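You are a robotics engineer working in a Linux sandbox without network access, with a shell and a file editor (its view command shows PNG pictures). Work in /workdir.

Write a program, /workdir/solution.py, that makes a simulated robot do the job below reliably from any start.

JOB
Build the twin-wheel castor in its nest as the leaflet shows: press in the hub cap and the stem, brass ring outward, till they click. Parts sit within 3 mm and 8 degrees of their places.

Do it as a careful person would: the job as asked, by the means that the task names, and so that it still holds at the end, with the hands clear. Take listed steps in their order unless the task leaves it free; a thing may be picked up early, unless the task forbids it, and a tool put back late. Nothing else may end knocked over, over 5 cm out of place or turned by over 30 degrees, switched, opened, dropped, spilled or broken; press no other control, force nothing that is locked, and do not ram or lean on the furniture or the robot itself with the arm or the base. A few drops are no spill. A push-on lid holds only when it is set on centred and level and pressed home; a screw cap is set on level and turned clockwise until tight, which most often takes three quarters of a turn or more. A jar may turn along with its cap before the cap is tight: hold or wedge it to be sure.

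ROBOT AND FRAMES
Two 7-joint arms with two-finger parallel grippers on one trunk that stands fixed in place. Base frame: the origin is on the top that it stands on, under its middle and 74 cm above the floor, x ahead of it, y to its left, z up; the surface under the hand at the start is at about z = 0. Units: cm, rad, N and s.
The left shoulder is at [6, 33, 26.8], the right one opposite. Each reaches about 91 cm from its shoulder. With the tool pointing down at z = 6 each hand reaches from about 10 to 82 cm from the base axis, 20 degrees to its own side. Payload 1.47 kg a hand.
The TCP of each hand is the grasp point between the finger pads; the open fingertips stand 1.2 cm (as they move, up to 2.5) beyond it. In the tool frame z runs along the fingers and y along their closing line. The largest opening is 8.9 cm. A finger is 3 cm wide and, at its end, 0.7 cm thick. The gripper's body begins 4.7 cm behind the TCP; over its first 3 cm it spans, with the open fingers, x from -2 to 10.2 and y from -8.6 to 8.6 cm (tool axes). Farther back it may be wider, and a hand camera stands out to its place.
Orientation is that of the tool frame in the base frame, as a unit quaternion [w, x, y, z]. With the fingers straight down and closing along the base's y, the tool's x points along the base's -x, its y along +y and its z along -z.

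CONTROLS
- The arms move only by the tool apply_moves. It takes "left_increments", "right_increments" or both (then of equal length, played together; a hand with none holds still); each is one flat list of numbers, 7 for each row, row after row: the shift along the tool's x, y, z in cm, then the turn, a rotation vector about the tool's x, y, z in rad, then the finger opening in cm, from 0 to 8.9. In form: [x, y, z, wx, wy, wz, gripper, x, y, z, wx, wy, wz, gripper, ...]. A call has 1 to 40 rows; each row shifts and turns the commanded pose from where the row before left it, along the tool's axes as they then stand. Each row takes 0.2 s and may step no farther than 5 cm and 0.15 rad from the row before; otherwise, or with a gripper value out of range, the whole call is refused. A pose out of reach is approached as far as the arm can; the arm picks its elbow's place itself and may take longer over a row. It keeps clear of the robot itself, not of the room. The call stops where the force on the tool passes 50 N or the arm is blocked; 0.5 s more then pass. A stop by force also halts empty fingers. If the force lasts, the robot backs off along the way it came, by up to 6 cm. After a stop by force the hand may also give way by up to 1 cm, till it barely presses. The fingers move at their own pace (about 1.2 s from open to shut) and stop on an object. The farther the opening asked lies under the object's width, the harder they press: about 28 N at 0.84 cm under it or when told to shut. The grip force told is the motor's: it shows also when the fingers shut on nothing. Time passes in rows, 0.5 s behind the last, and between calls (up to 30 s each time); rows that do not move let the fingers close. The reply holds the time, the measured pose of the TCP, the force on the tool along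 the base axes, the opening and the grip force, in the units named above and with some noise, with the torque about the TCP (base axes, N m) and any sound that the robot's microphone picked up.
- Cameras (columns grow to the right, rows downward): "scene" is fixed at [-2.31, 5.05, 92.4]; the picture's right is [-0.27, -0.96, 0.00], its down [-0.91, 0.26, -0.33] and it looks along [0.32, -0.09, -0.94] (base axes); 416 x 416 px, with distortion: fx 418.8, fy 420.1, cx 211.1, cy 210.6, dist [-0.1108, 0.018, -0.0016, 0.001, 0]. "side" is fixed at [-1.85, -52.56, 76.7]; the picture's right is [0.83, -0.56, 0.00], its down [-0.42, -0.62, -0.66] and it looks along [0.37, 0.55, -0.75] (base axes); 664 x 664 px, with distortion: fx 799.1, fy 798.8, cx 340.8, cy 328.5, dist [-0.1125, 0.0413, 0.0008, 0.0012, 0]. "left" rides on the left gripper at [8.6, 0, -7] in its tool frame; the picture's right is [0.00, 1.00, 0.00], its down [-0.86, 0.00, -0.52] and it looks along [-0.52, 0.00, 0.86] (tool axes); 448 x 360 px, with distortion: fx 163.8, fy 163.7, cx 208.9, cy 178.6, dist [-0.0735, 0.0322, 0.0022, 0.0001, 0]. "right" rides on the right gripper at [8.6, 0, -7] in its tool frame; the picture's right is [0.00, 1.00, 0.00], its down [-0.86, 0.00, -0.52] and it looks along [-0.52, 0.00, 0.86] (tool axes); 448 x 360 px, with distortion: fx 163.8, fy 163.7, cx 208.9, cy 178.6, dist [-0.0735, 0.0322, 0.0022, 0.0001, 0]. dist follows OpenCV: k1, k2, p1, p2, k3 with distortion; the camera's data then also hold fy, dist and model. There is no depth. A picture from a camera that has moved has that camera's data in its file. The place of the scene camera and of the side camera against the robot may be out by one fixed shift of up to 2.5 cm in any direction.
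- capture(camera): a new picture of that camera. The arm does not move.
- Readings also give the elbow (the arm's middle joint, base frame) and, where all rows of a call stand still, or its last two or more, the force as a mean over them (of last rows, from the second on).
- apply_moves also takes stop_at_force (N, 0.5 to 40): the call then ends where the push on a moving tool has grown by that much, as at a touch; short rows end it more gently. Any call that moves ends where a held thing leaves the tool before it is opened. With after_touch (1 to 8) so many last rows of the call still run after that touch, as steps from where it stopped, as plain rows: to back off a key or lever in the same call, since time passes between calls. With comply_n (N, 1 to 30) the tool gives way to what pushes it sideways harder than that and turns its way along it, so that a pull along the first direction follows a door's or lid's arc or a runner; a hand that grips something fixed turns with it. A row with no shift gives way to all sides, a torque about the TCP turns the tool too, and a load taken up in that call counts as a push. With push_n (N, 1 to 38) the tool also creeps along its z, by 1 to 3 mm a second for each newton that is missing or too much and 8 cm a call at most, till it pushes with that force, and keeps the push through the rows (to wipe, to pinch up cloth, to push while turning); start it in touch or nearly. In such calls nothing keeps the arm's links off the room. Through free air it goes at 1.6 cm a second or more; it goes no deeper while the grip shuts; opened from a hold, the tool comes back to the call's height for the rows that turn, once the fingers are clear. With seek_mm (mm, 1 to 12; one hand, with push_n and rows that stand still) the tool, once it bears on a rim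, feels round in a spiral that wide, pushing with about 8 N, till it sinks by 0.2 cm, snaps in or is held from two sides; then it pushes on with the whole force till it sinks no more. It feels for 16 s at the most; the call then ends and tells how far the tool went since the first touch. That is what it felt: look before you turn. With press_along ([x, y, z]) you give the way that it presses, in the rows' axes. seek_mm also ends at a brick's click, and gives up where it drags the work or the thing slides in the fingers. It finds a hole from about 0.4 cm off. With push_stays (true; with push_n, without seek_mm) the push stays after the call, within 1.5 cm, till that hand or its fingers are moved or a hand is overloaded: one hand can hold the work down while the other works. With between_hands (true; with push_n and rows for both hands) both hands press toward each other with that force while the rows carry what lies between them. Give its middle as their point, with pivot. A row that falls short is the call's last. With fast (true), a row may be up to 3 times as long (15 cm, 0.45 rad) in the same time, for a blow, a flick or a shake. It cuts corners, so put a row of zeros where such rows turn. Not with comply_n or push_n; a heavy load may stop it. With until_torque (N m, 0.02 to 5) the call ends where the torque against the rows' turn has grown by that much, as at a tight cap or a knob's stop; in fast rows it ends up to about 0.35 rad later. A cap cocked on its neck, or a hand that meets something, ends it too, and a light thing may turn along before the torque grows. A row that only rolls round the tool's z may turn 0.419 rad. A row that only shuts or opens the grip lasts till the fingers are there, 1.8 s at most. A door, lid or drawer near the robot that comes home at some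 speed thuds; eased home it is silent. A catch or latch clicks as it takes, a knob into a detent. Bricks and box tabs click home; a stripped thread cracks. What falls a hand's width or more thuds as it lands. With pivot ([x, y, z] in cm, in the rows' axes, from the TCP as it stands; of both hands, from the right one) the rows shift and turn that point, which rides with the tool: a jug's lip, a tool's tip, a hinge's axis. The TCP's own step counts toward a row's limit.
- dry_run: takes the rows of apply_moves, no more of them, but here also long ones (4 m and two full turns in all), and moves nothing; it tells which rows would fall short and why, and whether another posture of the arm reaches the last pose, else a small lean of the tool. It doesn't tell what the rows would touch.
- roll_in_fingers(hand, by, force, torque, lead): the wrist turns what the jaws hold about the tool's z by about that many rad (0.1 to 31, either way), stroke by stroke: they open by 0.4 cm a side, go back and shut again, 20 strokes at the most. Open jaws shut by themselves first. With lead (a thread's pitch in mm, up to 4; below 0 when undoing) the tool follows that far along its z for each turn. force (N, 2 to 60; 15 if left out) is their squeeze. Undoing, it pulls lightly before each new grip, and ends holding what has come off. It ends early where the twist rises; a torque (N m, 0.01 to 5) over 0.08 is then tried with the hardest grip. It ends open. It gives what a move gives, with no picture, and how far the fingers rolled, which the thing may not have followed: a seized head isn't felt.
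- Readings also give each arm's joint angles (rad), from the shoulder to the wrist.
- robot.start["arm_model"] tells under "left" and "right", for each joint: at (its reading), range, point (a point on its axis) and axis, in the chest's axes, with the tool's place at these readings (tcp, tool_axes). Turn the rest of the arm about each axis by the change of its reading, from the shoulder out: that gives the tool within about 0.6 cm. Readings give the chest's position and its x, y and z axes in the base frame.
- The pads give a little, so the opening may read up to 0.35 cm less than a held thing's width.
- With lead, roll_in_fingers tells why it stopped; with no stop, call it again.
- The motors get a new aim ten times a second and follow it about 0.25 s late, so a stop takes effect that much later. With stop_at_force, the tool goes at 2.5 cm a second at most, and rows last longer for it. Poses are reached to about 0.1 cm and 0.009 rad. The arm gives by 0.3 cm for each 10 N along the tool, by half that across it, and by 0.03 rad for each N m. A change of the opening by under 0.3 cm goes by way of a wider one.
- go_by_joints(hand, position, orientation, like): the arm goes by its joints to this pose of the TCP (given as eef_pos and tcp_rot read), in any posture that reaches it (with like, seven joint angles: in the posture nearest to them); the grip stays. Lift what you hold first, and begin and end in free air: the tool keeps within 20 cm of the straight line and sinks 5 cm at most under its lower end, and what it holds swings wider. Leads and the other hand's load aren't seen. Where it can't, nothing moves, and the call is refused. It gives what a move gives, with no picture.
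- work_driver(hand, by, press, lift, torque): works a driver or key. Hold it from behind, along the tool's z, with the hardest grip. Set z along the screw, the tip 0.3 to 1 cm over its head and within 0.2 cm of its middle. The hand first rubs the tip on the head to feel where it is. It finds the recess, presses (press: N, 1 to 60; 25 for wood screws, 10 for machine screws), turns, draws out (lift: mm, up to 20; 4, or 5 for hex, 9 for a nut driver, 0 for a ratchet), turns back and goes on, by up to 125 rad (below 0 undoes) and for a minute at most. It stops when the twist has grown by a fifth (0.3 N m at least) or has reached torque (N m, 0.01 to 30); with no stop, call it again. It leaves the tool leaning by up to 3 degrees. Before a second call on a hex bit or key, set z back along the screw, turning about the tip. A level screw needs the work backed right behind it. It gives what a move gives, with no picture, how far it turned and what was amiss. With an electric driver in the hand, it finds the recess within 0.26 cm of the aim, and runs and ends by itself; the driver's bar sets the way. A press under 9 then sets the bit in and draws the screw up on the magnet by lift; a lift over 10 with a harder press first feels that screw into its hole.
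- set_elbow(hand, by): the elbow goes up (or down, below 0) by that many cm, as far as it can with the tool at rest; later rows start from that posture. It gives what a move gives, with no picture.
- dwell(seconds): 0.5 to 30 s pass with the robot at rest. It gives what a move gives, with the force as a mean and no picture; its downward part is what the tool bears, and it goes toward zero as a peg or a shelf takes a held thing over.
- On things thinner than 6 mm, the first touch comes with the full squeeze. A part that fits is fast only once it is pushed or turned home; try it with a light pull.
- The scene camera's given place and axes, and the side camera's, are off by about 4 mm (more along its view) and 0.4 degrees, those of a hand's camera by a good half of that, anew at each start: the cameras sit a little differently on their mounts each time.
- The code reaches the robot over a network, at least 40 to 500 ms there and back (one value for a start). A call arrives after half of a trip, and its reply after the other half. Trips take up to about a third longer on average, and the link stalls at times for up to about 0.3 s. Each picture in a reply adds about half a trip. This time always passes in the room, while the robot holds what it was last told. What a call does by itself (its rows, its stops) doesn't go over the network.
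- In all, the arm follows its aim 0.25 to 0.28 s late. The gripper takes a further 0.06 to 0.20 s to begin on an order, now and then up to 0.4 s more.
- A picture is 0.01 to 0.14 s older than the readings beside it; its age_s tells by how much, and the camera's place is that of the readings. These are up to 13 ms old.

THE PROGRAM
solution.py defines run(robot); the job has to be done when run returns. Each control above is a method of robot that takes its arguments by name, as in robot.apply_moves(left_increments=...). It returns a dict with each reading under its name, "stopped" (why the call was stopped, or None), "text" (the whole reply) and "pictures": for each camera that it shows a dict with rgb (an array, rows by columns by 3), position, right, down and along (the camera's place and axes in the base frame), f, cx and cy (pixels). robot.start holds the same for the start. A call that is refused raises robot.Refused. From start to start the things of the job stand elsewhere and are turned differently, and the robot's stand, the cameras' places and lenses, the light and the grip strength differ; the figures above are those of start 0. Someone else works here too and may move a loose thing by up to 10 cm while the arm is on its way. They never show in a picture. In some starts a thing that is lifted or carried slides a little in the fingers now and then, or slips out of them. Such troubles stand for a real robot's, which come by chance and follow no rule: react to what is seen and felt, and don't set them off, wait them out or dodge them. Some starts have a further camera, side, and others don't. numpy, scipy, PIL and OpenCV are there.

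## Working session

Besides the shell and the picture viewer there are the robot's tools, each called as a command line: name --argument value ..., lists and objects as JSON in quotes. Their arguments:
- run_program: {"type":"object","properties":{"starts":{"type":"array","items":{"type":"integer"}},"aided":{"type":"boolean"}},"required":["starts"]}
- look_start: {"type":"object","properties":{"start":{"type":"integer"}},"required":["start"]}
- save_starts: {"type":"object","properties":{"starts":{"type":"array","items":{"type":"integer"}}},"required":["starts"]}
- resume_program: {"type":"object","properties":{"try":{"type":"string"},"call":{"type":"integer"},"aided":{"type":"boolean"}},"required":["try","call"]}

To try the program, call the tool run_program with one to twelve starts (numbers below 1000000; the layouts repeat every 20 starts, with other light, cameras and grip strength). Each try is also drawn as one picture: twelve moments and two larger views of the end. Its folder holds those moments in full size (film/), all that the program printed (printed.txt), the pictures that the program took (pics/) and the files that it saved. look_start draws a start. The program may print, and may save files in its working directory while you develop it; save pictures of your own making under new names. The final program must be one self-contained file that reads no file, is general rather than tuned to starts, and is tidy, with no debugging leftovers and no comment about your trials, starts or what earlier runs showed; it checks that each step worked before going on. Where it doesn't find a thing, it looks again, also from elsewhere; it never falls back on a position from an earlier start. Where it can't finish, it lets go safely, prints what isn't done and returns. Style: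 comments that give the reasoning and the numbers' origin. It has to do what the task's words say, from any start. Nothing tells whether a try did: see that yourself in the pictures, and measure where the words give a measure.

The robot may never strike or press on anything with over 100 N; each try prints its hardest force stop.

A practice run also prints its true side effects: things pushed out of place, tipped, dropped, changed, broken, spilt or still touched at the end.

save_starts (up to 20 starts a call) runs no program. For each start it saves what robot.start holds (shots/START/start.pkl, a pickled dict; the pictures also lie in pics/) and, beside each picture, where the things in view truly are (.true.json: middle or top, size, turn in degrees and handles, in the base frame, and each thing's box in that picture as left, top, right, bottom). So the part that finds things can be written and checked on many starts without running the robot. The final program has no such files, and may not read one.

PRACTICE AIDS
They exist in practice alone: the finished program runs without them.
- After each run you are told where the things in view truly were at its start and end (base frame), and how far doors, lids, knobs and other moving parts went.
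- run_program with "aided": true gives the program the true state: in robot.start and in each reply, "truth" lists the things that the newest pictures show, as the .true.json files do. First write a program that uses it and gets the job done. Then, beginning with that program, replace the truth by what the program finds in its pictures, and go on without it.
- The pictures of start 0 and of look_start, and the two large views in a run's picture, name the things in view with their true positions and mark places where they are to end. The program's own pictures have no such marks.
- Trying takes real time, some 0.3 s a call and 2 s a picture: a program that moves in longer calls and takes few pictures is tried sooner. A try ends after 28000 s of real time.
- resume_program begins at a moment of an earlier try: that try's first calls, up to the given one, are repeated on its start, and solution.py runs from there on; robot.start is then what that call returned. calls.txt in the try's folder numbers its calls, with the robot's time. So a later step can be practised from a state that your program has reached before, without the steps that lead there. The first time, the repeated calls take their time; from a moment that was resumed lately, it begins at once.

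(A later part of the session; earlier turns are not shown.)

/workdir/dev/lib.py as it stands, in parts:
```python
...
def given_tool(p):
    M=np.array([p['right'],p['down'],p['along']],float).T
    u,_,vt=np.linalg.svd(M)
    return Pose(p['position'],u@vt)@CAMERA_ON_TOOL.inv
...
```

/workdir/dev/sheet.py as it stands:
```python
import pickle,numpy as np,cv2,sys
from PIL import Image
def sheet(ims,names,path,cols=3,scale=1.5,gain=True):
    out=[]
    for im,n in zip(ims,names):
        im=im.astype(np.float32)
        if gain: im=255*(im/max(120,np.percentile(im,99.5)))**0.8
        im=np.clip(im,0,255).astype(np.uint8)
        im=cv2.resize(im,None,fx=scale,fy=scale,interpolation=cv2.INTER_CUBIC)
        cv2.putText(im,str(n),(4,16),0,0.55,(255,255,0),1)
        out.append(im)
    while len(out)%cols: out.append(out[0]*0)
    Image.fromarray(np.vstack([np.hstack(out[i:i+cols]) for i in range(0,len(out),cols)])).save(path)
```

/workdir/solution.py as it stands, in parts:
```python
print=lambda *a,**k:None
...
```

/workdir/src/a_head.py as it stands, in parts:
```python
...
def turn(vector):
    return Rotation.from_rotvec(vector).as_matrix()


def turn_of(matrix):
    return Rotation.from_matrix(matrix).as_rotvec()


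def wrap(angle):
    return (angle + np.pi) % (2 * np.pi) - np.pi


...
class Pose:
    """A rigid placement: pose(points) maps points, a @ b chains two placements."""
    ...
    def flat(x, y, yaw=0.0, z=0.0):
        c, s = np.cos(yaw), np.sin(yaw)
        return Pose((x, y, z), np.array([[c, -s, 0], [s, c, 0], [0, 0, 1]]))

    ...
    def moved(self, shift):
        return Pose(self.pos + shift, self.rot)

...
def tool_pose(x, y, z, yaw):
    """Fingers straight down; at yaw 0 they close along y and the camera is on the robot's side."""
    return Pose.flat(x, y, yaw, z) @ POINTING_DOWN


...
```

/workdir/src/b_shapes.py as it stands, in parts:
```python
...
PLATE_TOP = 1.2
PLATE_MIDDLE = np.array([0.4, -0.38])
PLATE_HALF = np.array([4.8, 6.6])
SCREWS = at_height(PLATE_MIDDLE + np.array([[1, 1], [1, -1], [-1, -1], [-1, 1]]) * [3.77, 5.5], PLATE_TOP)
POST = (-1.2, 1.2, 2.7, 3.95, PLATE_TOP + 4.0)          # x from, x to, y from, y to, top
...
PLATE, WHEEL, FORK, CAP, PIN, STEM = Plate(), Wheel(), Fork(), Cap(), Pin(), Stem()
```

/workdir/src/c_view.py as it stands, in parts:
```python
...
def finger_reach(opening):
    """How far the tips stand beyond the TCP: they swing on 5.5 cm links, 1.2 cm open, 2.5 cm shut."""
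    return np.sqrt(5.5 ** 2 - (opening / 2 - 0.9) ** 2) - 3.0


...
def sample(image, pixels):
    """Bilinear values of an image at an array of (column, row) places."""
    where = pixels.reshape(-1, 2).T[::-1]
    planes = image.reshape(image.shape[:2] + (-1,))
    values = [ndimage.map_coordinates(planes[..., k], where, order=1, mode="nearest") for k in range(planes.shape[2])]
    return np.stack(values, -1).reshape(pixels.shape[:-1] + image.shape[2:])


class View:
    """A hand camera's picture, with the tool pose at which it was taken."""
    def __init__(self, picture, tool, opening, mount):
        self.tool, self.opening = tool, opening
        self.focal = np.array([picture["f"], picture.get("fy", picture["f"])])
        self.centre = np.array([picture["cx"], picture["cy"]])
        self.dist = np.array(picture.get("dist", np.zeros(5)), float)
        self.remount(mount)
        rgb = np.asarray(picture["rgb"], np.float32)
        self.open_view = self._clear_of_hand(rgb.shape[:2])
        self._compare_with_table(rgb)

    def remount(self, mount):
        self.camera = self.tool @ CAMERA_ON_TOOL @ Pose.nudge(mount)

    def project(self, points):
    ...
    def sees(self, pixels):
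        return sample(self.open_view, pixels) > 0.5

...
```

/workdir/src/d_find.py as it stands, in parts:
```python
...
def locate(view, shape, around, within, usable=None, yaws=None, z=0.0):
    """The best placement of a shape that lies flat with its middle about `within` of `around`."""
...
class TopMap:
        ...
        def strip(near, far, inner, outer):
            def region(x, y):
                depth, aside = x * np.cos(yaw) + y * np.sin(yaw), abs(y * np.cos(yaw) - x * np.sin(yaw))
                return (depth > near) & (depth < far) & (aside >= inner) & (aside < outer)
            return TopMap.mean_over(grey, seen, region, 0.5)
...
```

View /workdir/start0/pics/000_side.png

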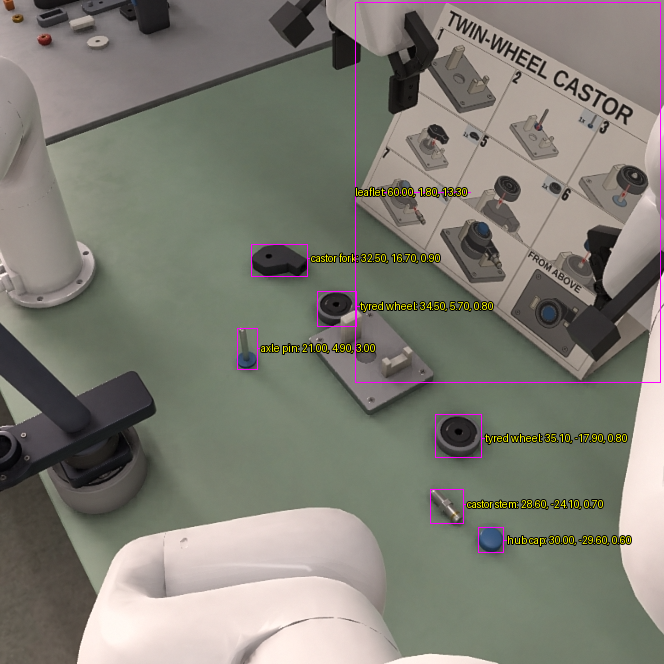

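```bash
cd /workdir; ls v | head -50; cat shots/0/pics/000_scene.true.json | head -c 3000; ls runs/005_start0; cat dev/ba0.py
```

```text
a.png
b.png
c.png
s.png
s0.png
s1.png
s2.png
{"time_s": 0.0, "things": [{"name": "axle pin", "centre": [21.0, 4.9, 3.0], "size": [2.4, 2.4, 5.9], "yaw": -33.0, "tilt": 0, "foot_top_z": [0.0, 5.9], "box": [179, 234, 189, 248]}, {"name": "tyred wheel", "centre": [34.5, 5.7, 0.8], "size": [5.0, 5.0, 1.5], "yaw": 59.0, "tilt": 0, "foot_top_z": [0.0, 1.5], "box": [156, 178, 177, 199]}, {"name": "tyred wheel", "centre": [35.1, -17.9, 0.8], "size": [5.0, 5.0, 1.5], "yaw": 167.0, "tilt": 0, "foot_top_z": [0.0, 1.5], "box": [252, 150, 273, 172]}, {"name": "castor fork", "centre": [32.5, 16.7, 0.9], "size": [1.8, 4.8, 6.3], "yaw": 112.0, "tilt": 90, "foot_top_z": [0.0, 1.8], "box": [109, 192, 133, 224]}, {"name": "hub cap", "centre": [30.0, -29.6, 0.6], "size": [2.4, 2.4, 1.1], "yaw": 143.0, "tilt": 0, "foot_top_z": [0.0, 1.1], "box": [309, 162, 320, 173]}, {"name": "castor stem", "centre": [28.6, -24.1, 0.7], "size": [1.6, 1.4, 4.2], "yaw": 3.0, "tilt": 90, "foot_top_z": [0.0, 1.4], "box": [286, 174, 304, 183]}, {"name": "leaflet", "centre": [60.0, 1.8, 13.3], "size": [42.0, 19.3, 26.5], "yaw": -85.0, "tilt": 0, "foot_top_z": [0.0, 26.5], "box": [31, -9, 248, 155]}]}calls.txt
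film
film.png
pics
printed.txt
shots.pkl
solution.py
import sys; sys.path.insert(0,'dev')
from geo import *
from sheet import *
from scipy.optimize import least_squares
from scipy import ndimage as ndi
sh=pickle.load(open('runs/005_start0/shots.pkl','rb'))[:16]
pics=[r['pictures'][s] for n,s,r,d in sh]
reads=[np.array(d['right_eef_pos']) for n,s,r,d in sh]
def Rz(a): return Rot.from_rotvec([0,0,a]).as_matrix()
# screw crosses by dark centroid in the rectified picture
obs=[]
S0=np.array([[3.75,5.5],[3.75,-5.5],[-3.75,5.5],[-3.75,-5.5]])+[33.3,-3.55]
res=24
def cross(c,p):
    o=c.ortho(p,0.75,res,1.0).astype(np.float32).mean(2)
    dog=ndi.gaussian_filter(o,5)-ndi.gaussian_filter(o,2.2)
    i,j=np.unravel_index(np.argmax(dog[6:-6,6:-6]),dog[6:-6,6:-6].shape); i+=6;j+=6
    di=0.5*(dog[i-1,j]-dog[i+1,j])/(dog[i-1,j]-2*dog[i,j]+dog[i+1,j]); dj=0.5*(dog[i,j-1]-dog[i,j+1])/(dog[i,j-1]-2*dog[i,j]+dog[i,j+1])
    g=lambda k:-(-0.75+(k+0.5)/res)
    return np.array([p[0]+g(i+di),p[1]+g(j+dj),1.0]),dog[i,j]
corr=np.zeros(6); P=np.c_[S0,np.ones(4)]
for it in range(3):
    obs=[]
    for k,p in enumerate(pics):
        c=Cam(p,corr)
        for m in range(4):
            q,sc=cross(c,P[m]); uv=c.proj(q)
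            if sc>4 and 5<uv[0]<443 and 5<uv[1]<200: obs.append((k,m,uv))
    def f(x):
        cs=[Cam(p,x[:6]) for p in pics]
        Q=x[6:].reshape(4,3)
        return np.concatenate([cs[k].proj(Q[m])-uv for k,m,uv in obs])
    r=least_squares(f,np.r_[corr,P.ravel()],loss='cauchy',f_scale=0.3)
    corr=r.x[:6];P=r.x[6:].reshape(4,3)
    e=np.linalg.norm(r.fun.reshape(-1,2),axis=1)
    print(len(obs),np.round(corr,4),np.median(e),np.percentile(e,80)); print(np.round(P,3))
cov=np.linalg.inv(r.jac.T@r.jac)*0.2**2; print(np.sqrt(np.diag(cov)).round(4))
for k in range(16): print(sh[k][0],[np.round(r.fun.reshape(-1,2)[i],2) for i,o in enumerate(obs) if o[0]==k])
np.save('dev/corr0r.npy',corr)
print('fixed dims')
S=np.array([[3.75,5.5,0],[3.75,-5.5,0],[-3.75,5.5,0],[-3.75,-5.5,0]])
for mode in ('cam','read'):
    def cams(x):
        cs=[]
        for p,rd in zip(pics,reads):
            p=dict(p)
            if mode=='read':
                c=Cam(p); Rm=np.array([[0,1,0],[-0.8552,0,-0.5183],[-0.5183,0,0.8552]]).T
                p['position']=rd+c.R@Rm.T@np.array([8.6,0,-7.])
            cs.append(Cam(p,x[:6]))
        return cs
    def f(x):
        cs=cams(x); Q=S@Rz(x[9]).T+x[6:9]
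        return np.concatenate([cs[k].proj(Q[m])-uv for k,m,uv in obs])
    r=least_squares(f,np.r_[corr,33.3,-3.5,1.2,0],loss='cauchy',f_scale=0.3)
    e=np.linalg.norm(r.fun.reshape(-1,2),axis=1)
    print(mode,r.x.round(4),np.median(e),np.percentile(e,80))
    cov=np.linalg.inv(r.jac.T@r.jac)*0.2**2; print(np.sqrt(np.diag(cov)).round(4))
    if mode=='cam': np.save('dev/corr0r.npy',r.x)
```

```bash
cd /workdir; head -c 2500 runs/005_start0/calls.txt; echo; python3 - <<'E'
import pickle
sh=pickle.load(open('runs/005_start0/shots.pkl','rb'))
n,s,r,d=sh[0]
print({k:(v if k not in('pictures','truth') else '...') for k,v in d.items()})
print({k:(v if k!='rgb' else v.shape) for k,v in r['pictures'][s].items()})
st=pickle.load(open('shots/0/start.pkl','rb'))
print(st.keys()); print(st['arm_model']['left'])
print([x[0] for x in sh])
E
cat dev/exp3.py | head -60
```

```text
1 2.3 s apply_moves
2 4.2 s apply_moves
3 5.3 s dwell
4 6.5 s dwell
5 7.6 s dwell
6 8.8 s dwell
7 9.6 s apply_moves
8 10.5 s apply_moves
9 11.4 s apply_moves
10 12.2 s apply_moves
11 13.1 s apply_moves
12 14.0 s apply_moves
13 14.9 s apply_moves
14 15.7 s apply_moves
15 16.6 s apply_moves
16 17.5 s apply_moves
17 18.3 s apply_moves
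18 19.2 s apply_moves
19 20.1 s apply_moves
20 20.9 s apply_moves
21 21.8 s apply_moves
22 22.7 s apply_moves
23 23.6 s apply_moves
24 24.4 s apply_moves
25 25.3 s apply_moves
26 26.2 s apply_moves
27 27.0 s apply_moves
28 27.9 s apply_moves
29 28.8 s apply_moves
30 29.6 s apply_moves
31 30.5 s apply_moves
32 31.4 s apply_moves
33 32.2 s apply_moves
34 33.1 s apply_moves
35 34.0 s apply_moves
36 34.9 s apply_moves
37 35.7 s apply_moves
38 36.6 s apply_moves
39 37.5 s apply_moves
40 38.3 s apply_moves
41 39.2 s apply_moves
42 40.1 s apply_moves
43 40.9 s apply_moves
44 41.8 s apply_moves
45 43.3 s apply_moves
46 44.4 s dwell
47 44.6 s capture
48 45.8 s dwell
49 47.1 s apply_moves
50 48.2 s dwell
51 48.4 s capture
52 49.6 s dwell
53 51.9 s apply_moves
54 53.1 s dwell
55 53.2 s capture
56 54.4 s dwell
57 57.1 s apply_moves
58 58.3 s dwell
59 58.4 s capture
60 59.6 s dwell
61 61.7 s apply_moves
62 62.9 s dwell
63 63.0 s capture
64 64.2 s dwell
65 65.5 s apply_moves
66 66.6 s dwell
67 66.8 s capture
68 68.0 s dwell
69 68.9 s apply_moves
70 70.0 s dwell
71 70.2 s capture
72 71.4 s dwell
73 72.3 s apply_moves
74 73.4 s dwell
75 73.6 s capture
76 74.8 s dwell
77 76.9 s apply_moves
78 78.0 s dwell
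79 78.2 s capture
80 79.4 s dwell
81 80.7 s apply_moves
82 81.8 s dwell
83 82.0 s capture
84 83.2 s dwell
85 86.3 s apply_moves
86 87.4 s dwell
87 87.6 s capture
88 88.8 s dwell
89 90.2 s apply_moves
90 91.3 s dwell
91 91.4 s capture
92 92.7 s dwell
93 94.7 s apply_moves
94 95.9 s dwell
95 96.0 s capture
96 97.3 s dwell
97 98.7 s apply_moves
98 99.8 s dwell
99 100.0 s capture
100 101.2 s dwell
101 103.3 s apply_moves
102 104.4 s dwell
103 104.6 s capture
104 105.8 s dwell
105 107.1 s apply_moves
106 108.2 s dwell
107 108.4 s capture
108 109.6 s dwell
109 112.7 s apply_moves
110 114.0 s apply_moves
111 114.9 s apply_moves
112 115.8 s apply_moves
113 116.0 s capture
114 117.2 s dwell
115 121.5 s apply_moves
116 122.7 s dwell
117 123.6 s apply_moves
118 124.5 s apply_moves
119 125.7 s apply_moves
120 127.9 s dwell
121 128.0 s capture
122 129.2 s dwell
123 133.4 s apply_moves
124 134.3 s apply_moves
125 135.7 s apply_moves
126 137.8 s dwell
127 138
{'stopped': None, 'text': 'time_s: 45.8\nleft_eef_pos: [30.03, 35.09, 30.2]\nleft_tcp_rot: [0.0, 0.001, 1.0, 0.0]\nleft_wrist_force: [-0.8, 0.3, -0.3]\nleft_mean force: [0.11, 0.24, -0.09]\nleft_wrist_torque: [0.06, 0.0, -0.01]\nleft_width: 8.87\nleft_finger_force: 0.1\nleft_joint angles: [0.511, -0.927, -0.377, 2.487, -0.298, 1.546, -2.857]\nleft_elbow: [-10.99, 44.68, 48.25]\nright_eef_pos: [37.97, -3.42, 8.99]\nright_tcp_rot: [0.0, 0.0, 1.0, 0.0]\nright_wrist_force: [0.2, -0.3, 0.3]\nright_mean force: [-0.07, 0.0, 0.54]\nright_wrist_torque: [0.0, 0.01, 0.02]\nright_width: 8.89\nright_finger_force: 0.1\nright_joint angles: [1.787, 0.215, -1.044, 2.344, 0.286, 0.709, -2.606]\nright_elbow: [8.32, -23.39, 54.66]\nchest position: [-0.0, -0.01, 26.8]\nchest axes: [[1.0, 0.0, 0.0], [0.0, 1.0, 0.0], [0.0, 0.0, 1.0]]', 'time_s': 45.8, 'left_eef_pos':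 [30.03, 35.09, 30.2], 'left_tcp_rot': [0.0, 0.001, 1.0, 0.0], 'left_wrist_force': [-0.8, 0.3, -0.3], 'left_mean force': [0.11, 0.24, -0.09], 'left_wrist_torque': [0.06, 0.0, -0.01], 'left_width': 8.87, 'left_finger_force': 0.1, 'left_joint angles': [0.511, -0.927, -0.377, 2.487, -0.298, 1.546, -2.857], 'left_elbow': [-10.99, 44.68, 48.25], 'right_eef_pos': [37.97, -3.42, 8.99], 'right_tcp_rot': [0.0, 0.0, 1.0, 0.0], 'right_wrist_force': [0.2, -0.3, 0.3], 'right_mean force': [-0.07, 0.0, 0.54], 'right_wrist_torque': [0.0, 0.01, 0.02], 'right_width': 8.89, 'right_finger_force': 0.1, 'right_joint angles': [1.787, 0.215, -1.044, 2.344, 0.286, 0.709, -2.606], 'right_elbow': [8.32, -23.39, 54.66], 'chest position': [-0.0, -0.01, 26.8], 'chest axes': [[1.0, 0.0, 0.0], [0.0, 1.0, 0.0], [0.0, 0.0, 1.0]], 'truth': '...', 'pictures': '...'}
{'position': array([29.35, -3.5 , 16.19]), 'right': array([-3.e-04,  1.e+00,  1.e-04]), 'down': array([8.553e-01, 2.000e-04, 5.181e-01]), 'along': array([ 5.181e-01,  2.000e-04, -8.553e-01]), 'f': 163.8, 'cx': 208.9, 'cy': 178.6, 'fy': 163.7, 'dist': array([-0.0735,  0.0322,  0.0022,  0.0001,  0.    ]), 'model': 'radial', 'age_s': 0.021, 'rgb': (360, 448, 3)}
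dict_keys(['stopped', 'text', 'time_s', 'left_eef_pos', 'left_tcp_rot', 'left_wrist_force', 'left_wrist_torque', 'left_width', 'left_finger_force', 'left_joint angles', 'left_elbow', 'right_eef_pos', 'right_tcp_rot', 'right_wrist_force', 'right_wrist_torque', 'right_width', 'right_finger_force', 'right_joint angles', 'right_elbow', 'chest position', 'chest axes', 'pictures', 'arm_model'])
{'at': [0.56671, -0.16825, 0.12409, 1.93505, 0.02112, 1.37357, -2.45725], 'range': [[-3.05433, 3.05433], [-2.02458, 2.05949], [-3.05433, 3.05433], [-0.05236, 3.15905], [-3.05433, 3.05433], [-1.65806, 3.10669], [-3.05433, 3.05433]], 'point': [[6.0, 33.0, 0.0], [6.0, 33.0, 0.0], [1.86, 35.63, 28.89], [5.84, 32.33, 29.76], [32.93, 9.99, 30.65], [32.93, 9.99, 30.65], [38.81, 5.19, 20.95]], 'axis': [[0.0, 0.0, -1.0], [0.5368, 0.8437, 0.0], [0.1413, -0.0899, -0.9859], [0.6357, 0.7717, 0.0207], [-0.7595, 0.6204, 0.1958], [0.6326, 0.7745, 0.0], [0.0, 0.0, 1.0]], 'slides': [False, False, False, False, False, False, False], 'tcp': [38.81, 5.19, 5.97], 'tool_axes': [[-1.0, 0.0005, 0.0], [0.0005, 1.0, 0.0], [0.0, 0.0, -1.0]]}
['nest_0_0_4_16', 'nest_0_20_8_13', 'nest_45_0_4_16', 'nest_45_20_8_13', 'nest_90_0_4_16', 'nest_90_20_8_13', 'nest_135_0_4_16', 'nest_135_20_8_13', 'nest_90_0_4_16', 'nest_90_20_8_13', 'nest_0_0_4_16', 'nest_0_20_8_13', 'nest_-45_0_4_16', 'nest_-45_20_8_13', 'nest_-90_0_4_16', 'nest_-90_20_8_13', 'shut', 'open2.0', 'open5.0', 'open8.9']
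CAM=np.array([8.6,0,-7.0])
Rm=np.array([[0,1,0],[-0.8552,0,-0.5183],[-0.5183,0,0.8552]]).T
def run(robot):
    L, a = Arm(robot,'left'), Arm(robot,'right')
    shots=[]
    def cap(name):
        r=robot.capture(camera=a.side); p=r['pictures'][a.side]
        d=robot.dwell(seconds=0.5); a.read(d)
        shots.append((name,a.side,{k:v for k,v in r.items()},d))
        R=np.array([p['right'],p['down'],p['along']]).T@Rm.T
        print('   cap',name,a.p,'cam-tcp(base)',np.round(p['position']-R@CAM-a.p,3),np.round(Rot.from_matrix(R@a.cR.T).as_rotvec(),4))
    L.go([30,35,30],DOWN)
    a.go([35,-15,15],DOWN)
    for i in range(4):
        r=robot.dwell(seconds=0.5); a.read(r); print('dwell',a.p,r['right_joint angles'])
    tgt=np.array([35,-15,15.]); 
    for i in range(4):
        a.go(a.cp+(tgt-a.p))
    print('small steps')
    for i in range(8): a.go(a.cp+[0.03,0,0])
    for i in range(8): a.go(a.cp+[-0.03,0,0])
    for i in range(5): a.go(a.cp+[0,0.03,0])
    for i in range(5): a.go(a.cp+[0,-0.03,0])
    print('descents')
    for i in range(8): a.go(a.cp+[0,0,-0.5])
    n=np.array([33.5,-3.5,0])
    def view(name,tgt,yaw,pitch,back,h):
        R=Rz(np.radians(yaw))@Ry(-np.radians(pitch))@DOWN
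        cam=np.array([tgt[0],tgt[1],h])-Rz(np.radians(yaw))@np.array([back,0,0])
        p=cam-R@CAM
        a.go(p,R); robot.dwell(seconds=0.5); cap(f'{name}_{yaw}_{pitch}_{back}_{h}')
    for yaw in (0,45,90,135,90,0,-45,-90):
        view('nest',n,yaw,0,4,16)
        view('nest',n,yaw,20,8,13)
    a.go([30,-12,12],DOWN)
    a.go([24,-12,4],DOWN,grip=0)
    a.go([24,-12,4],DOWN,grip=0)
    a.go([24,-12,4],DOWN,grip=0)
    cap('shut')
    r=a.go([24,-12,0],step=0.1,stop_at_force=4); print(r['text'])
    r=robot.dwell(seconds=0.5); print(r['text'])
    r=robot.apply_moves(right_increments=[0,0,0,0,0,0,0]); a.read(r); print('zero row',a.p,a.F)
    r=robot.apply_moves(right_increments=[0,0,-2,0,0,0,0]); a.read(r); print('up 2',a.p,a.F)
    a.sync()
    for g in (2.0,5.0,8.9):
        a.go([24,-12,4],grip=g); robot.dwell(seconds=1.5); cap(f'open{g}')
        r=a.go([24,-12,0],step=0.1,stop_at_force=4)
        r=robot.apply_moves(right_increments=[0,0,-2,0,0,0,g]); a.read(r); print('up 2',a.p,a.F); a.sync()
    a.go([30,-30,20])
    pickle.dump(shots,open('shots.pkl','wb'))
```

```bash
cd /workdir; cat > src/e_arm.py <<'E'


# ------------------------------------------------------------------- the arms

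class Trouble(Exception):
    """A step went wrong in a way that a fresh attempt may mend."""


class Arm:
    """One arm.  Every move starts from the measured pose, so errors don't add up."""

    def __init__(self, robot, side):
        self.robot, self.side = robot, side
        self.sign = 1 if side == "left" else -1
        self.shoulder = np.array([6.0, 33.0 * self.sign])
        self.mount = np.zeros(6)                 # the camera's offset on its mount
        self.nest = None                         # the nest's pose in this arm's readings
        self.opening = WIDEST
        self.read(robot.start)

    def read(self, reply):
        def reading(name):
            return reply[f"{self.side}_{name}"]
        w, x, y, z = reading("tcp_rot")
        self.tool = Pose(reading("eef_pos"), Rotation.from_quat([x, y, z, w]).as_matrix())
        self.force = np.array(reply.get(f"{self.side}_mean force", reading("wrist_force")))
        self.width, self.squeeze = reading("width"), reading("finger_force")
        self.roll = reading("joint angles")[6]
        self.stopped, self.text = reply["stopped"], reply["text"]

    def rows(self, goals, step):
        """Straight steps through the goals, inside the limits of 5 cm and 0.15 rad a row."""
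        rows, at = [], self.tool
        for goal in goals:
            shift, spin = goal.pos - at.pos, turn_of(at.rot.T @ goal.rot)
            count = int(max(np.linalg.norm(shift) / step, np.linalg.norm(spin) / 0.14)) + 1
            for k in range(count):
                rows.append([*(shift / count) @ at.rot @ turn(spin * k / count), *spin / count, self.opening])
            at = goal
        return rows

    def play(self, rows, **options):
        for first in range(0, len(rows), 40):
            numbers = [float(number) for row in rows[first:first + 40] for number in row]
            self.read(self.robot.apply_moves(**{f"{self.side}_increments": numbers}, **options))
            if self.stopped:
                break

    def move(self, *goals, step=3.5, **options):
        self.play(self.rows(goals, step), **options)

    def still(self, count=1):
        return [[0] * 6 + [self.opening]] * count

    def rest(self):
        self.read(self.robot.dwell(seconds=0.5))

    def miss(self, goal):
        """Distance and angle by which the tool is off a pose."""
        return np.linalg.norm(goal.pos - self.tool.pos), np.linalg.norm(turn_of(self.tool.rot.T @ goal.rot))

    def settle(self, goal, within, **options):
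        """Joint friction leaves a move up to 0.25 cm off; repeating it closes the gap."""
        for _ in range(8):
            distance, angle = self.miss(goal)
            if distance < within and angle < 0.004 + 0.04 * within:
                break
            self.move(goal, **options)
            if self.stopped:
                break

    def grip(self, opening):
        """Sets the fingers and waits till they have stopped."""
        self.opening = float(np.clip(opening, 0, WIDEST))
        for _ in range(4):
            before = self.width
            self.play(self.still(3))
            if abs(self.width - self.opening) < 0.06 or (abs(self.width - before) < 0.02 and self.squeeze > 5):
                break

    def look(self):
        self.rest()
        picture = self.robot.capture(camera=self.side)["pictures"][self.side]
        return View(picture, self.tool, self.width, self.mount)

    def swing_to(self, goal):
        """The turn about the vertical that leaves the last joint nearest its middle, and where that is.

        The joint takes up the tool's heading relative to the bearing from the shoulder.
        """
        def bearing(pose):
            return np.arctan2(*(pose.pos[:2] - self.shoulder)[::-1])
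        swing = wrap(goal.yaw - self.tool.yaw)
        roll = self.roll + self.sign * (swing - bearing(goal) + bearing(self.tool))
        return swing + self.sign * (wrap(roll) - roll), wrap(roll)

    def route(self, goal, height):
        """Poses that lead up to a height, across, and down to the goal."""
        start, swing = self.tool, self.swing_to(goal)[0]
        count = int(max(np.linalg.norm((goal.pos - start.pos)[:2]) / 3.4, abs(swing) / 0.135)) + 1
        levels = max(height, start.pos[2]), max(height, goal.pos[2])
        across = [tool_pose(*(start.pos + t * (goal.pos - start.pos))[:2], np.interp(t, (0, 1), levels),
                            start.yaw + t * swing) for t in np.linspace(0, 1, count + 1)]
        return across + [goal]

    def reaches(self, poses):
        rows = self.rows(poses, 60.0)
        reply = self.robot.dry_run(**{f"{self.side}_increments": [float(n) for row in rows[:40] for n in row]})
        return not any("fall short" in key for key in reply)
E
cat > src/f_calib.py <<'E'


# ---------------------------------------------------------------- calibration

def screw_in(view, point):
    """Pixel place of the dark cross of the screw near a point, or None."""
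    span = np.arange(-24, 25) / 24                                   # 24 samples a cm
    grid = point + np.stack([*np.meshgrid(span, span, indexing="ij"), np.zeros((49, 49))], -1)
    pixels = view.project(grid)
    if not view.sees(pixels[12:-12, 12:-12]).all():
        return None
    light = sample(view.image, pixels) @ LIGHTER
    dark = (ndimage.gaussian_filter(light, 5) - ndimage.gaussian_filter(light, 2.2)) / light.mean()
    i, j = np.array(np.unravel_index(dark[14:-14, 14:-14].argmax(), (21, 21))) + 14
    if dark[i, j] < 0.01 or dark[i, j] < dark[i - 1:i + 2, j - 1:j + 2].max():
        return None
    steps = [0.5 * (a - c) / (a - 2 * b + c) for a, b, c in (dark[i - 1:i + 2, j], dark[i, j - 1:j + 2])]
    return view.project(grid[i, j] + np.r_[steps, 0] / 24)


def calibrate(views, nest):
    """Camera mount and nest pose that make the plate's screws agree in views from all sides.

    Returns them with the number of screw sightings that agree within 0.6 pixel.
    """
    guesses = [locate(view, PLATE, nest(PLATE.middle), 1.5).pose for view in views]
    values = np.r_[np.zeros(6), nest.pos[:2], nest.yaw]
    for _ in range(2):
        sightings = [(view, screw, screw_in(view, guess(screw))) for view, guess in zip(views, guesses)
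                     for screw in SCREWS]
        sightings = [sighting for sighting in sightings if sighting[2] is not None]
        if len(sightings) < 6:
            return values[:6], nest, 0

        def misses(trial):
            for view in views:
                view.remount(trial[:6])
            pose = Pose.flat(*trial[6:])
            return np.array([view.project(pose(screw)) - pixel for view, screw, pixel in sightings])

        def cost(trial, noise):
            miss = misses(trial).ravel() / noise
            return np.r_[np.sign(miss) * np.sqrt(4 * np.log1p(miss ** 2 / 4)), trial[:6] / MOUNT_SPREAD]

        for noise in (2.0, 0.5, 0.15):
            values = least_squares(cost, values, args=(noise,), method="lm").x
        errors = np.linalg.norm(misses(values), axis=1)
        guesses = [Pose.flat(*values[6:])] * len(views)
    calibrate.errors = errors  #DEV
    return values[:6], guesses[0], int(np.sum(errors < 0.6))


MOUNT_SPREAD = np.array([0.25, 0.25, 0.3, 0.004, 0.004, 0.004])     # "a good half" of 4 mm and 0.4 degrees
E
cat > dev/rec.py <<'E'

# ---- dev only: records every call
import pickle as _pk, traceback as _tb
class Recorder:
    def __init__(s, robot):
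        s._r = robot; s.start = robot.start; s.Refused = robot.Refused; s.n = 0
        s.f = open('log.txt', 'w'); s.truth = robot.start.get('truth'); s.views = []; s.last = robot.start
    def note(s, *a):
        s.f.write('# ' + ' '.join(str(x) for x in a) + '\n'); s.f.flush()
    def __getattr__(s, name):
        fn = getattr(s._r, name)
        def call(**kw):
            r = fn(**kw); s.n += 1
            if r.get('truth'): s.truth = r['truth']
            side = 'left' if 'left_increments' in kw else 'right' if 'right_increments' in kw else kw.get('camera', kw.get('hand', getattr(s, 'side', 'left')))
            s.side = side
            opts = {k: v for k, v in kw.items() if 'increments' not in k}
            inc = kw.get(side + '_increments')
            line = f"{s.n} {name[:5]} {side[0]} {opts if opts else ''}"
            if inc is not None:
                a = np.array(inc).reshape(-1, 7); line += f" {len(a)}r d{a[:, :3].sum(0).round(2).tolist()} g{a[-1, 6]:.1f}"
            if side + '_eef_pos' in r:
                s.last = r
                w, x, y, z = r[side + '_tcp_rot']; R = Rotation.from_quat([x, y, z, w]).as_matrix()
                line += f" t{r['time_s']} p{r[side + '_eef_pos']} yaw{np.degrees(Pose(rot=R).yaw):.1f} z{R[:2, 2].round(3).tolist()} F{r.get(side + '_mean force', r[side + '_wrist_force'])} T{r[side + '_wrist_torque']} w{r[side + '_width']} f{r[side + '_finger_force']} j7 {r[side + '_joint angles'][6]:.2f}"
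            known = ('eef_pos', 'tcp_rot', 'wrist_', 'width', 'finger_force', 'joint angles', 'elbow', 'chest', 'time_s', 'mean force', 'joints allow')
            extra = [l for l in r['text'].split('\n') if l.strip() and not any(k in l.split(':')[0] for k in known)]
            if name == 'capture':
                s.views.append(dict(n=s.n, side=side, pic=r['pictures'][side], reading={k: v for k, v in s.last.items() if k not in ('pictures', 'truth', 'text', 'arm_model')}, truth=r.get('truth'), tag=getattr(s, 'tag', '')))
                extra = [f'view {len(s.views) - 1}']
            s.f.write(line + (f" STOP {r['stopped']}" if r['stopped'] else '') + (' | ' + ' | '.join(extra) if extra else '') + '\n'); s.f.flush()
            return r
        return call
    def save(s, **more):
        _pk.dump(dict(views=s.views, **more), open('views.pkl', 'wb'))
E
cat > dev/x1.py <<'E'

def true_parts(rec):
    names={'axle pin':PIN,'tyred wheel':WHEEL,'castor fork':FORK,'hub cap':CAP,'castor stem':STEM}
    return [(names[t['name']],t) for t in rec.truth if t['name'] in names]
def run(robot):
    rec=Recorder(robot)
    try: explore(rec)
    except Exception: print(_tb.format_exc())
    rec.save()
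def explore(rec):
    arms=[Arm(rec,'left'),Arm(rec,'right')]
    for a in arms:
        a.opening=2.0
        a.move(Pose(np.r_[a.tool.pos[:2],max(a.tool.pos[2],31)],a.tool.rot))
    for a in arms[::-1]:
        a.move(tool_pose(27,2+19*a.sign,29,0))
    rec.tag='survey'
    views=[a.look() for a in arms]
    nest=max([n for n in map(find_nest,views) if n],key=lambda n:n.quality).pose
    def park(a): a.move(*a.route(tool_pose(28,42*a.sign,30,a.sign*np.pi/2),30))
    for a in arms: park(a)
    for a in arms:
        a.opening=8.9; vs=[]; rec.tag='calib'
        for k,z in ((0,17),(0,9),(1,9),(1,17),(2,17),(2,9),(3,9),(3,17)):
            g=tool_pose(*nest(PLATE.middle)[:2],z,a.sign*(0.35+k*np.pi/2))
            a.move(*a.route(g,z)); vs.append(a.look())
        a.mount,a.nest,n=calibrate(vs,nest)
        print(a.side,a.mount.round(4),a.nest.pos.round(3),round(a.nest.yaw,4),n,len(calibrate.errors),np.median(calibrate.errors).round(2))
        park(a)
E
cat > dev/mk.sh <<'E'
#!/bin/sh
# dev build: sources + recorder + an experiment
cd /workdir; cat src/[a-y]_*.py dev/rec.py dev/$1 > solution.py; python3 -c "import ast;ast.parse(open('solution.py').read())"
E
chmod +x dev/mk.sh; dev/mk.sh x1.py
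```

```text
(no output)
```

run_program --starts '[0,7,12]' --aided true

```text
start 0: the program ran to its end; ended at 104 s after 60 calls; force stops 0; side effects: none; picture: runs/008_start0/film.png
truly, at the start (base frame, cm): axle pin middle [21.0, 4.9, 3.0], turned -33.0 degrees; tyred wheel middle [34.5, 5.7, 0.8], turned 59.0 degrees; tyred wheel middle [35.1, -17.9, 0.8], turned 167.0 degrees; castor fork middle [32.5, 16.7, 0.9], turned 112.0 degrees; hub cap middle [30.0, -29.6, 0.6], turned 143.0 degrees; castor stem middle [28.6, -24.1, 0.7], turned 3.0 degrees; leaflet middle [60.0, 1.8, 13.3], turned -85.0 degrees
truly, at the end (base frame, cm): axle pin middle [21.0, 4.9, 3.0], turned -33.0 degrees; tyred wheel middle [34.5, 5.7, 0.8], turned 59.0 degrees; tyred wheel middle [35.1, -17.9, 0.8], turned 167.0 degrees; castor fork middle [32.5, 16.7, 0.9], turned 112.0 degrees; hub cap middle [30.0, -29.6, 0.6], turned 143.0 degrees; castor stem middle [28.6, -24.1, 0.7], turned 3.0 degrees
left [ 0.153  -0.0568 -0.1314 -0.0109  0.0027  0.002 ] [32.998 -3.026  0.   ] -0.0019 26 31 0.31
right [ 0.1483  0.1737 -0.451  -0.0042  0.0025  0.0007] [33.006 -3.022  0.   ] -0.0038 28 32 0.23

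start 7: the program ran to its end; ended at 105 s after 60 calls; force stops 0; side effects: none; picture: runs/008_start7/film.png
truly, at the start (base frame, cm): axle pin middle [18.6, 10.9, 3.0], turned 27.0 degrees; tyred wheel middle [23.6, 17.8, 0.8], turned 47.0 degrees; tyred wheel middle [22.2, -14.4, 0.8], turned 36.0 degrees; castor fork middle [19.2, 31.0, 0.9], turned 111.0 degrees; hub cap middle [11.6, 11.9, 0.6], turned -65.0 degrees; castor stem middle [27.6, -2.2, 0.7], turned 1.0 degrees; leaflet middle [50.0, -3.0, 13.3], turned -72.0 degrees
truly, at the end (base frame, cm): axle pin middle [18.6, 10.9, 3.0], turned 27.0 degrees; tyred wheel middle [23.6, 17.8, 0.8], turned 47.0 degrees; tyred wheel middle [22.2, -14.4, 0.8], turned 36.0 degrees; castor fork middle [19.2, 31.0, 0.9], turned 111.0 degrees; hub cap middle [11.6, 11.9, 0.6], turned -65.0 degrees; castor stem middle [27.6, -2.2, 0.7], turned 1.0 degrees
left [ 0.0052 -0.2285 -0.4698 -0.0103  0.001   0.    ] [28.017  6.974  0.   ] -0.0016 28 31 0.22
right [ 2.201e-01 -6.650e-02 -2.944e-01 -5.800e-03  1.000e-04 -4.000e-04] [28.001  6.966  0.   ] -0.0007 28 30 0.2

start 12: the program ran to its end; ended at 105 s after 60 calls; force stops 0; side effects: none; picture: runs/008_start12/film.png
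truly, at the start (base frame, cm): axle pin middle [28.3, 32.0, 3.0], turned 145.0 degrees; tyred wheel middle [46.9, 29.0, 0.8], turned 166.0 degrees; tyred wheel middle [22.5, -27.8, 0.8], turned 156.0 degrees; castor fork middle [35.3, 26.6, 0.9], turned 105.0 degrees; hub cap middle [26.3, -13.6, 0.6], turned -29.0 degrees; castor stem middle [27.1, -5.1, 0.7], turned 12.0 degrees; leaflet middle [49.8, -4.9, 13.3], turned -98.0 degrees
truly, at the end (base frame, cm): axle pin middle [28.3, 32.0, 3.0], turned 145.0 degrees; tyred wheel middle [46.9, 29.0, 0.8], turned 166.0 degrees; tyred wheel middle [22.5, -27.8, 0.8], turned 156.0 degrees; castor fork middle [35.3, 26.6, 0.9], turned 105.0 degrees; hub cap middle [26.3, -13.6, 0.6], turned -29.0 degrees; castor stem middle [27.1, -5.1, 0.7], turned 12.0 degrees
left [-0.0167 -0.0059 -0.073  -0.0034  0.0024  0.0019] [32.999  1.97   0.   ] -0.0006 27 31 0.26
right [ 0.0978 -0.1602 -0.6657 -0.0018  0.0007 -0.001 ] [32.994  1.977  0.   ] 0.0019 26 32 0.28
```

```bash
cd /workdir/dev; cat >> lib.py <<'E'
def load(run):
    d=pickle.load(open(glob.glob(f'/workdir/runs/{run}/views.pkl')[0],'rb'))
    return d
def tool_of(v):
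    r=v['reading']; s=v['side']; w,x,y,z=r[s+'_tcp_rot']
    return Pose(r[s+'_eef_pos'],Rotation.from_quat([x,y,z,w]).as_matrix())
def view_of(v,mount=np.zeros(6)):
    return View(v['pic'],tool_of(v),v['reading'][v['side']+'_width'],mount)
E
cat > ba1.py <<'E'
from lib import *
sets=[]
for run,n in (('008_start0',(33,-3)),('008_start7',(28,7)),('008_start12',(33,2))):
    d=load(run)
    for side in ('left','right'):
        raw=[v for v in d['views'] if v['side']==side and v['tag']=='calib']
        vs=[view_of(v) for v in raw]
        m,nest,k=calibrate(vs,Pose.flat(*n))
        obs=[(v,i,screw_in(v,nest(s))) for v in vs for i,s in enumerate(SCREWS)]
        obs=[o for o in obs if o[2] is not None]
        sets.append((vs,obs,m,Pose.flat(*n)))
        dd=np.array([np.r_[given_tool(v['pic']).pos-tool_of(v).pos,turn_of(given_tool(v['pic']).rot@tool_of(v).rot.T)] for v in raw])
        print(run,side,'given-reading',dd.mean(0).round(3),dd.std(0).round(3), raw[0]['pic']['f'],raw[0]['pic']['cx'],raw[0]['pic']['cy'])
def res(x,K):
    S=np.c_[x[:8].reshape(4,2),np.full(4,x[8])]; out=[]
    for k,(vs,obs,m,n) in enumerate(sets):
        mm=x[9+K*k:9+K*k+K]
        for v in vs:
            v.remount(mm[:6])
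            if not hasattr(v,'f0'): v.f0=v.focal.copy(); v.c0=v.centre.copy()
            v.focal=v.f0*(1+(mm[6] if K>6 else 0)); v.centre=v.c0+(mm[7:9] if K>7 else 0)
        out.append(np.array([v.project(n(S[i]))-p for v,i,p in obs]))
    return out
for K in (6,7,9):
    sp=np.r_[MOUNT_SPREAD,0.02,3,3][:K]
    x0=np.r_[SCREWS[:,:2].ravel(),1.2,np.concatenate([np.r_[s[2],0,0,0][:K] for s in sets])]
    def cost(x):
        m=np.concatenate(res(x,K)).ravel()/0.15
        return np.r_[np.sign(m)*np.sqrt(4*np.log1p(m*m/4)),(x[9:].reshape(-1,K)/sp).ravel()]
    r=least_squares(cost,x0,method='lm'); x=r.x
    print(K,r.cost,x[:9].round(3)); print(x[9:].reshape(-1,K).round(4)); print([np.median(np.linalg.norm(e,axis=1)).round(2) for e in res(x,K)])
    if K==6:
        import itertools
        e=np.concatenate(res(x,K)); p=np.array([o[2]-o[0].centre for s in sets for o in s[1]]); z=np.array([o[0].tool.pos[2] for s in sets for o in s[1]])
        for zz in (9,17):
            for sx in (-1,1):
                for sy in (-1,1):
                    c=(abs(z-zz)<1)&(p[:,0]*sx>0)&((p[:,1]-np.median(p[abs(z-zz)<1,1]))*sy>0)
                    print(zz,p[c].mean(0).round(),e[c].mean(0).round(2),e[c].std(0).round(2))
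E
python3 ba1.py
```

```text
008_start0 left given-reading [ 0.097  0.028  0.048  0.    -0.001  0.001] [0.024 0.025 0.014 0.001 0.001 0.   ] 163.8 208.9 178.6
008_start0 right given-reading [-0.053 -0.107  0.183  0.    -0.001  0.001] [0.018 0.019 0.025 0.001 0.001 0.001] 163.8 208.9 178.6
008_start7 left given-reading [ 0.061 -0.032  0.03   0.    -0.001 -0.   ] [0.017 0.021 0.012 0.001 0.001 0.   ] 163.8 208.9 178.6
008_start7 right given-reading [-0.08  -0.029  0.134  0.001 -0.001 -0.   ] [0.018 0.017 0.012 0.001 0.002 0.001] 163.8 208.9 178.6
008_start12 left given-reading [ 0.075 -0.028  0.036  0.001  0.    -0.   ] [0.022 0.019 0.013 0.001 0.001 0.001] 163.8 208.9 178.6
008_start12 right given-reading [-0.115 -0.072  0.179  0.     0.    -0.   ] [0.032 0.026 0.015 0.001 0.001 0.001] 163.8 208.9 178.6
6 358.9608746115036 [ 4.138  5.022  4.112 -5.853 -3.326 -5.84  -3.321  5.033  1.145]
[[ 0.1457 -0.0417  0.1267 -0.008   0.0031  0.0016]
 [ 0.1205  0.18   -0.1912 -0.0016  0.0039 -0.001 ]
 [ 0.0099 -0.2062 -0.2086 -0.0071  0.0008 -0.0005]
 [ 0.2331 -0.0528 -0.0376 -0.0032 -0.0007  0.0004]
 [-0.0212  0.0129  0.1801 -0.0004  0.0027  0.0028]
 [ 0.1266 -0.1448 -0.3957  0.0011 -0.001   0.0018]]
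[np.float64(0.28), np.float64(0.25), np.float64(0.22), np.float64(0.24), np.float64(0.27), np.float64(0.23)]
9 [-46. -46.] [-0.03 -0.08] [0.18 0.19]
9 [-39.  25.] [-0.11  0.14] [0.66 0.32]
9 [ 43. -46.] [-0.05  0.04] [0.18 0.18]
9 [37. 26.] [0.45 0.08] [0.94 0.64]
17 [-33. -60.] [0.03 0.07] [0.43 0.91]
17 [-27.  -5.] [0.03 0.01] [0.21 0.33]
17 [ 32. -60.] [-0.05  0.07] [0.32 0.18]
17 [25. -5.] [ 0.03 -0.04] [0.28 0.37]
7 354.9901793821667 [ 4.141  5.026  4.116 -5.858 -3.329 -5.843 -3.323  5.037  1.166]
[[ 1.526e-01 -1.750e-02 -7.600e-03 -7.300e-03  2.700e-03  1.400e-03
   5.900e-03]
 [ 1.212e-01  1.647e-01 -9.910e-02 -3.000e-03  3.900e-03 -1.100e-03
  -7.000e-03]
 [ 6.700e-03 -2.042e-01 -2.057e-01 -7.600e-03  9.000e-04 -4.000e-04
  -1.900e-03]
 [ 2.381e-01 -6.770e-02  4.250e-02 -4.500e-03 -9.000e-04  3.000e-04
  -6.200e-03]
 [-2.240e-02  1.870e-02  1.645e-01 -7.000e-04  2.700e-03  2.800e-03
  -9.000e-04]
 [ 1.271e-01 -1.442e-01 -3.725e-01  6.000e-04 -1.000e-03  1.800e-03
  -3.000e-03]]
[np.float64(0.3), np.float64(0.23), np.float64(0.21), np.float64(0.22), np.float64(0.25), np.float64(0.25)]
9 342.0796792283939 [ 4.145  5.057  4.142 -5.872 -3.332 -5.873 -3.349  5.053  1.188]
[[ 1.2820e-01 -5.4000e-02 -6.1000e-03 -1.6000e-03 -1.3000e-03 -5.0000e-04
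   1.9000e-03 -9.3610e-01 -1.3980e+00]
 [ 1.0150e-01  1.3900e-01 -1.2890e-01 -8.0000e-04  1.2000e-03 -3.1000e-03
  -9.8000e-03 -6.7880e-01 -7.1880e-01]
 [-1.4800e-02 -2.3340e-01 -2.2880e-01 -2.7000e-03 -6.0000e-04 -2.1000e-03
  -5.0000e-03 -4.7140e-01 -1.1921e+00]
 [ 2.2100e-01 -8.9500e-02  2.4000e-03 -2.0000e-03 -3.6000e-03 -1.8000e-03
  -8.5000e-03 -6.4830e-01 -7.3120e-01]
 [-4.6900e-02 -1.7000e-03  1.1970e-01  1.6000e-03 -2.2000e-03  8.0000e-04
  -3.1000e-03 -1.1014e+00 -6.8600e-01]
 [ 1.0760e-01 -1.6130e-01 -3.9940e-01  4.0000e-04 -5.0000e-03 -1.0000e-04
  -6.4000e-03 -8.7100e-01 -2.4500e-01]]
[np.float64(0.26), np.float64(0.22), np.float64(0.22), np.float64(0.23), np.float64(0.23), np.float64(0.28)]
```

```bash
cd /workdir; python3 - <<'E'
import re
p='src/b_shapes.py'; s=open(p).read()
s=s.replace("PLATE_MIDDLE = np.array([0.4, -0.38])","PLATE_MIDDLE = np.array([0.4, -0.4])").replace("[3.77, 5.5]","[3.74, 5.46]")
open(p,'w').write(s)
p='src/c_view.py'; s=open(p).read()
s=s.replace('self.centre = np.array([picture["cx"], picture["cy"]])','self.centre = np.array([picture["cx"], picture["cy"]]) - 0.5    # pixel middles at whole numbers')
open(p,'w').write(s)
E
cat > dev/x2.py <<'E'

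NAMES={'axle pin':PIN,'tyred wheel':WHEEL,'castor fork':FORK,'hub cap':CAP,'castor stem':STEM}
def run(robot):
    rec=Recorder(robot)
    try: explore(rec)
    except Exception: print(_tb.format_exc())
    rec.save()
def explore(rec):
    T=[t for t in rec.truth if t['name'] in NAMES]
    arms=[Arm(rec,'left'),Arm(rec,'right')]
    for a in arms:
        a.opening=2.0
        a.move(Pose(np.r_[a.tool.pos[:2],max(a.tool.pos[2],31)],a.tool.rot))
    for a in arms[::-1]:
        a.move(tool_pose(27,2+19*a.sign,29,0))
    rec.tag='survey'
    views=[a.look() for a in arms]
    nest=max([n for n in map(find_nest,views) if n],key=lambda n:n.quality).pose
    def park(a): a.move(*a.route(tool_pose(28,42*a.sign,30,a.sign*np.pi/2),30))
    for a in arms: park(a)
    for a in arms:
        a.opening=8.9; vs=[]; rec.tag='calib'
        for k,z in ((0,17),(0,9),(1,9),(2,17),(2,9),(3,9)):
            g=tool_pose(*nest(PLATE.middle)[:2],z,a.sign*(0.35+k*np.pi/2))
            a.move(*a.route(g,z)); vs.append(a.look())
        a.mount,a.nest,n=calibrate(vs,nest)
        print(a.side,a.mount.round(4),a.nest.pos.round(3),round(a.nest.yaw,4),n,len(calibrate.errors),np.median(calibrate.errors).round(2))
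        park(a)
    last=None
    for shape,seat,tip,width in ((PIN,0.8,3.4,0.8),(WHEEL,1.2,0.3,5),(FORK,2.7,0.3,4.8),(WHEEL,4.5,0.3,5),(CAP,6.0,0.25,2.4),(STEM,2.9,0.2,1.1)):
        t=min([t for t in T if NAMES[t['name']] is shape],key=lambda t:t['centre'][1]); T.remove(t)
        a=arms[0] if t['centre'][1]>nest.pos[1] else arms[1]
        if last is not None and last is not a: park(last)
        last=a; rec.note(shape.name); rec.tag=shape.name
        yaw=a.sign*np.pi/2+(np.radians(t['yaw']-90) if shape is FORK else np.radians(t['yaw']) if shape is STEM else 0)
        if shape is WHEEL and t['centre'][1]>0: yaw=np.pi/2*0+0.05
        a.opening=width+2
        a.move(*a.route(tool_pose(*t['centre'][:2],11,yaw),12))
        v=a.look(); s=locate(v,shape,np.array(t['centre']),1.0)
        off=(0.5,-0.3) if shape is FORK else (0,-1.85) if shape is STEM else (0,0)
        if shape in (FORK,STEM): yaw=s.pose.yaw+a.sign*np.pi/2
        g=tool_pose(*s.pose([*off,0])[:2],tip+finger_reach(width),yaw)
        a.move(g.moved([0,0,3])); a.settle(g.moved([0,0,3]),0.1); a.move(g,step=0.5,stop_at_force=8); a.settle(g,0.07)
        v=a.look(); s2=locate(v,shape,s.middle,0.4,yaws=[s.pose.yaw])
        a.grip(0)
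        v=a.look(); s3=locate(v,shape,s.middle,0.4,yaws=[s.pose.yaw])
        held=a.tool.inv@s3.pose
        print(shape.name,t['centre'],[(q.pose.pos[:2].round(2).tolist(),round(float(np.degrees(q.pose.yaw)),1),round(float(q.quality),2)) for q in (s,s2,s3)],'held',held.pos.round(2),'w',a.width,a.squeeze)
        if shape not in (FORK,STEM):
            held=a.tool.inv@Pose.flat(*s3.pose.pos[:2],a.tool.yaw-a.sign*np.pi/2)
        a.move(a.tool.moved([0,0,8])); a.look()
        def at(x,y,z): return a.nest@Pose((x,y,z))@held.inv
        if shape is STEM:
            a.move(*a.route(at(1.8,-8,seat),13)); a.look(); a.settle(at(1.8,-7.2,seat),0.04); a.look()
            for y in np.arange(-6.9,-4.2,0.25):
                a.move(at(1.8,y,seat),step=0.1,stop_at_force=15)
                p=a.nest.inv@a.tool@held
                print('  ',p.pos.round(2),a.force,a.stopped)
                if a.stopped: break
        else:
            top=6.9 if shape is not PIN else 1.4
            a.move(*a.route(at(0,0,top+0.8),13)); a.settle(at(0,0,top+0.3),0.04); a.look()
            z=top+0.3
            while z>seat-0.6:
                z-=0.25 if z>top-1 else 0.7
                a.move(at(0,0,z),step=0.1,stop_at_force=8)
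                p=a.nest.inv@a.tool@held
                print('  ',p.pos.round(2),a.force,a.stopped)
                if a.stopped: break
        a.look()
        if shape in (CAP,STEM): return
        a.grip(width+1.5); a.move(a.tool.moved([0,0,8])); a.look()
        print('   truth',[(t['name'][-4:],t['centre'],t['tilt']) for t in rec.truth if abs(t['centre'][0]-nest.pos[0])+abs(t['centre'][1]-nest.pos[1])<4])
E
dev/mk.sh x2.py
```

```text
(no output)
```

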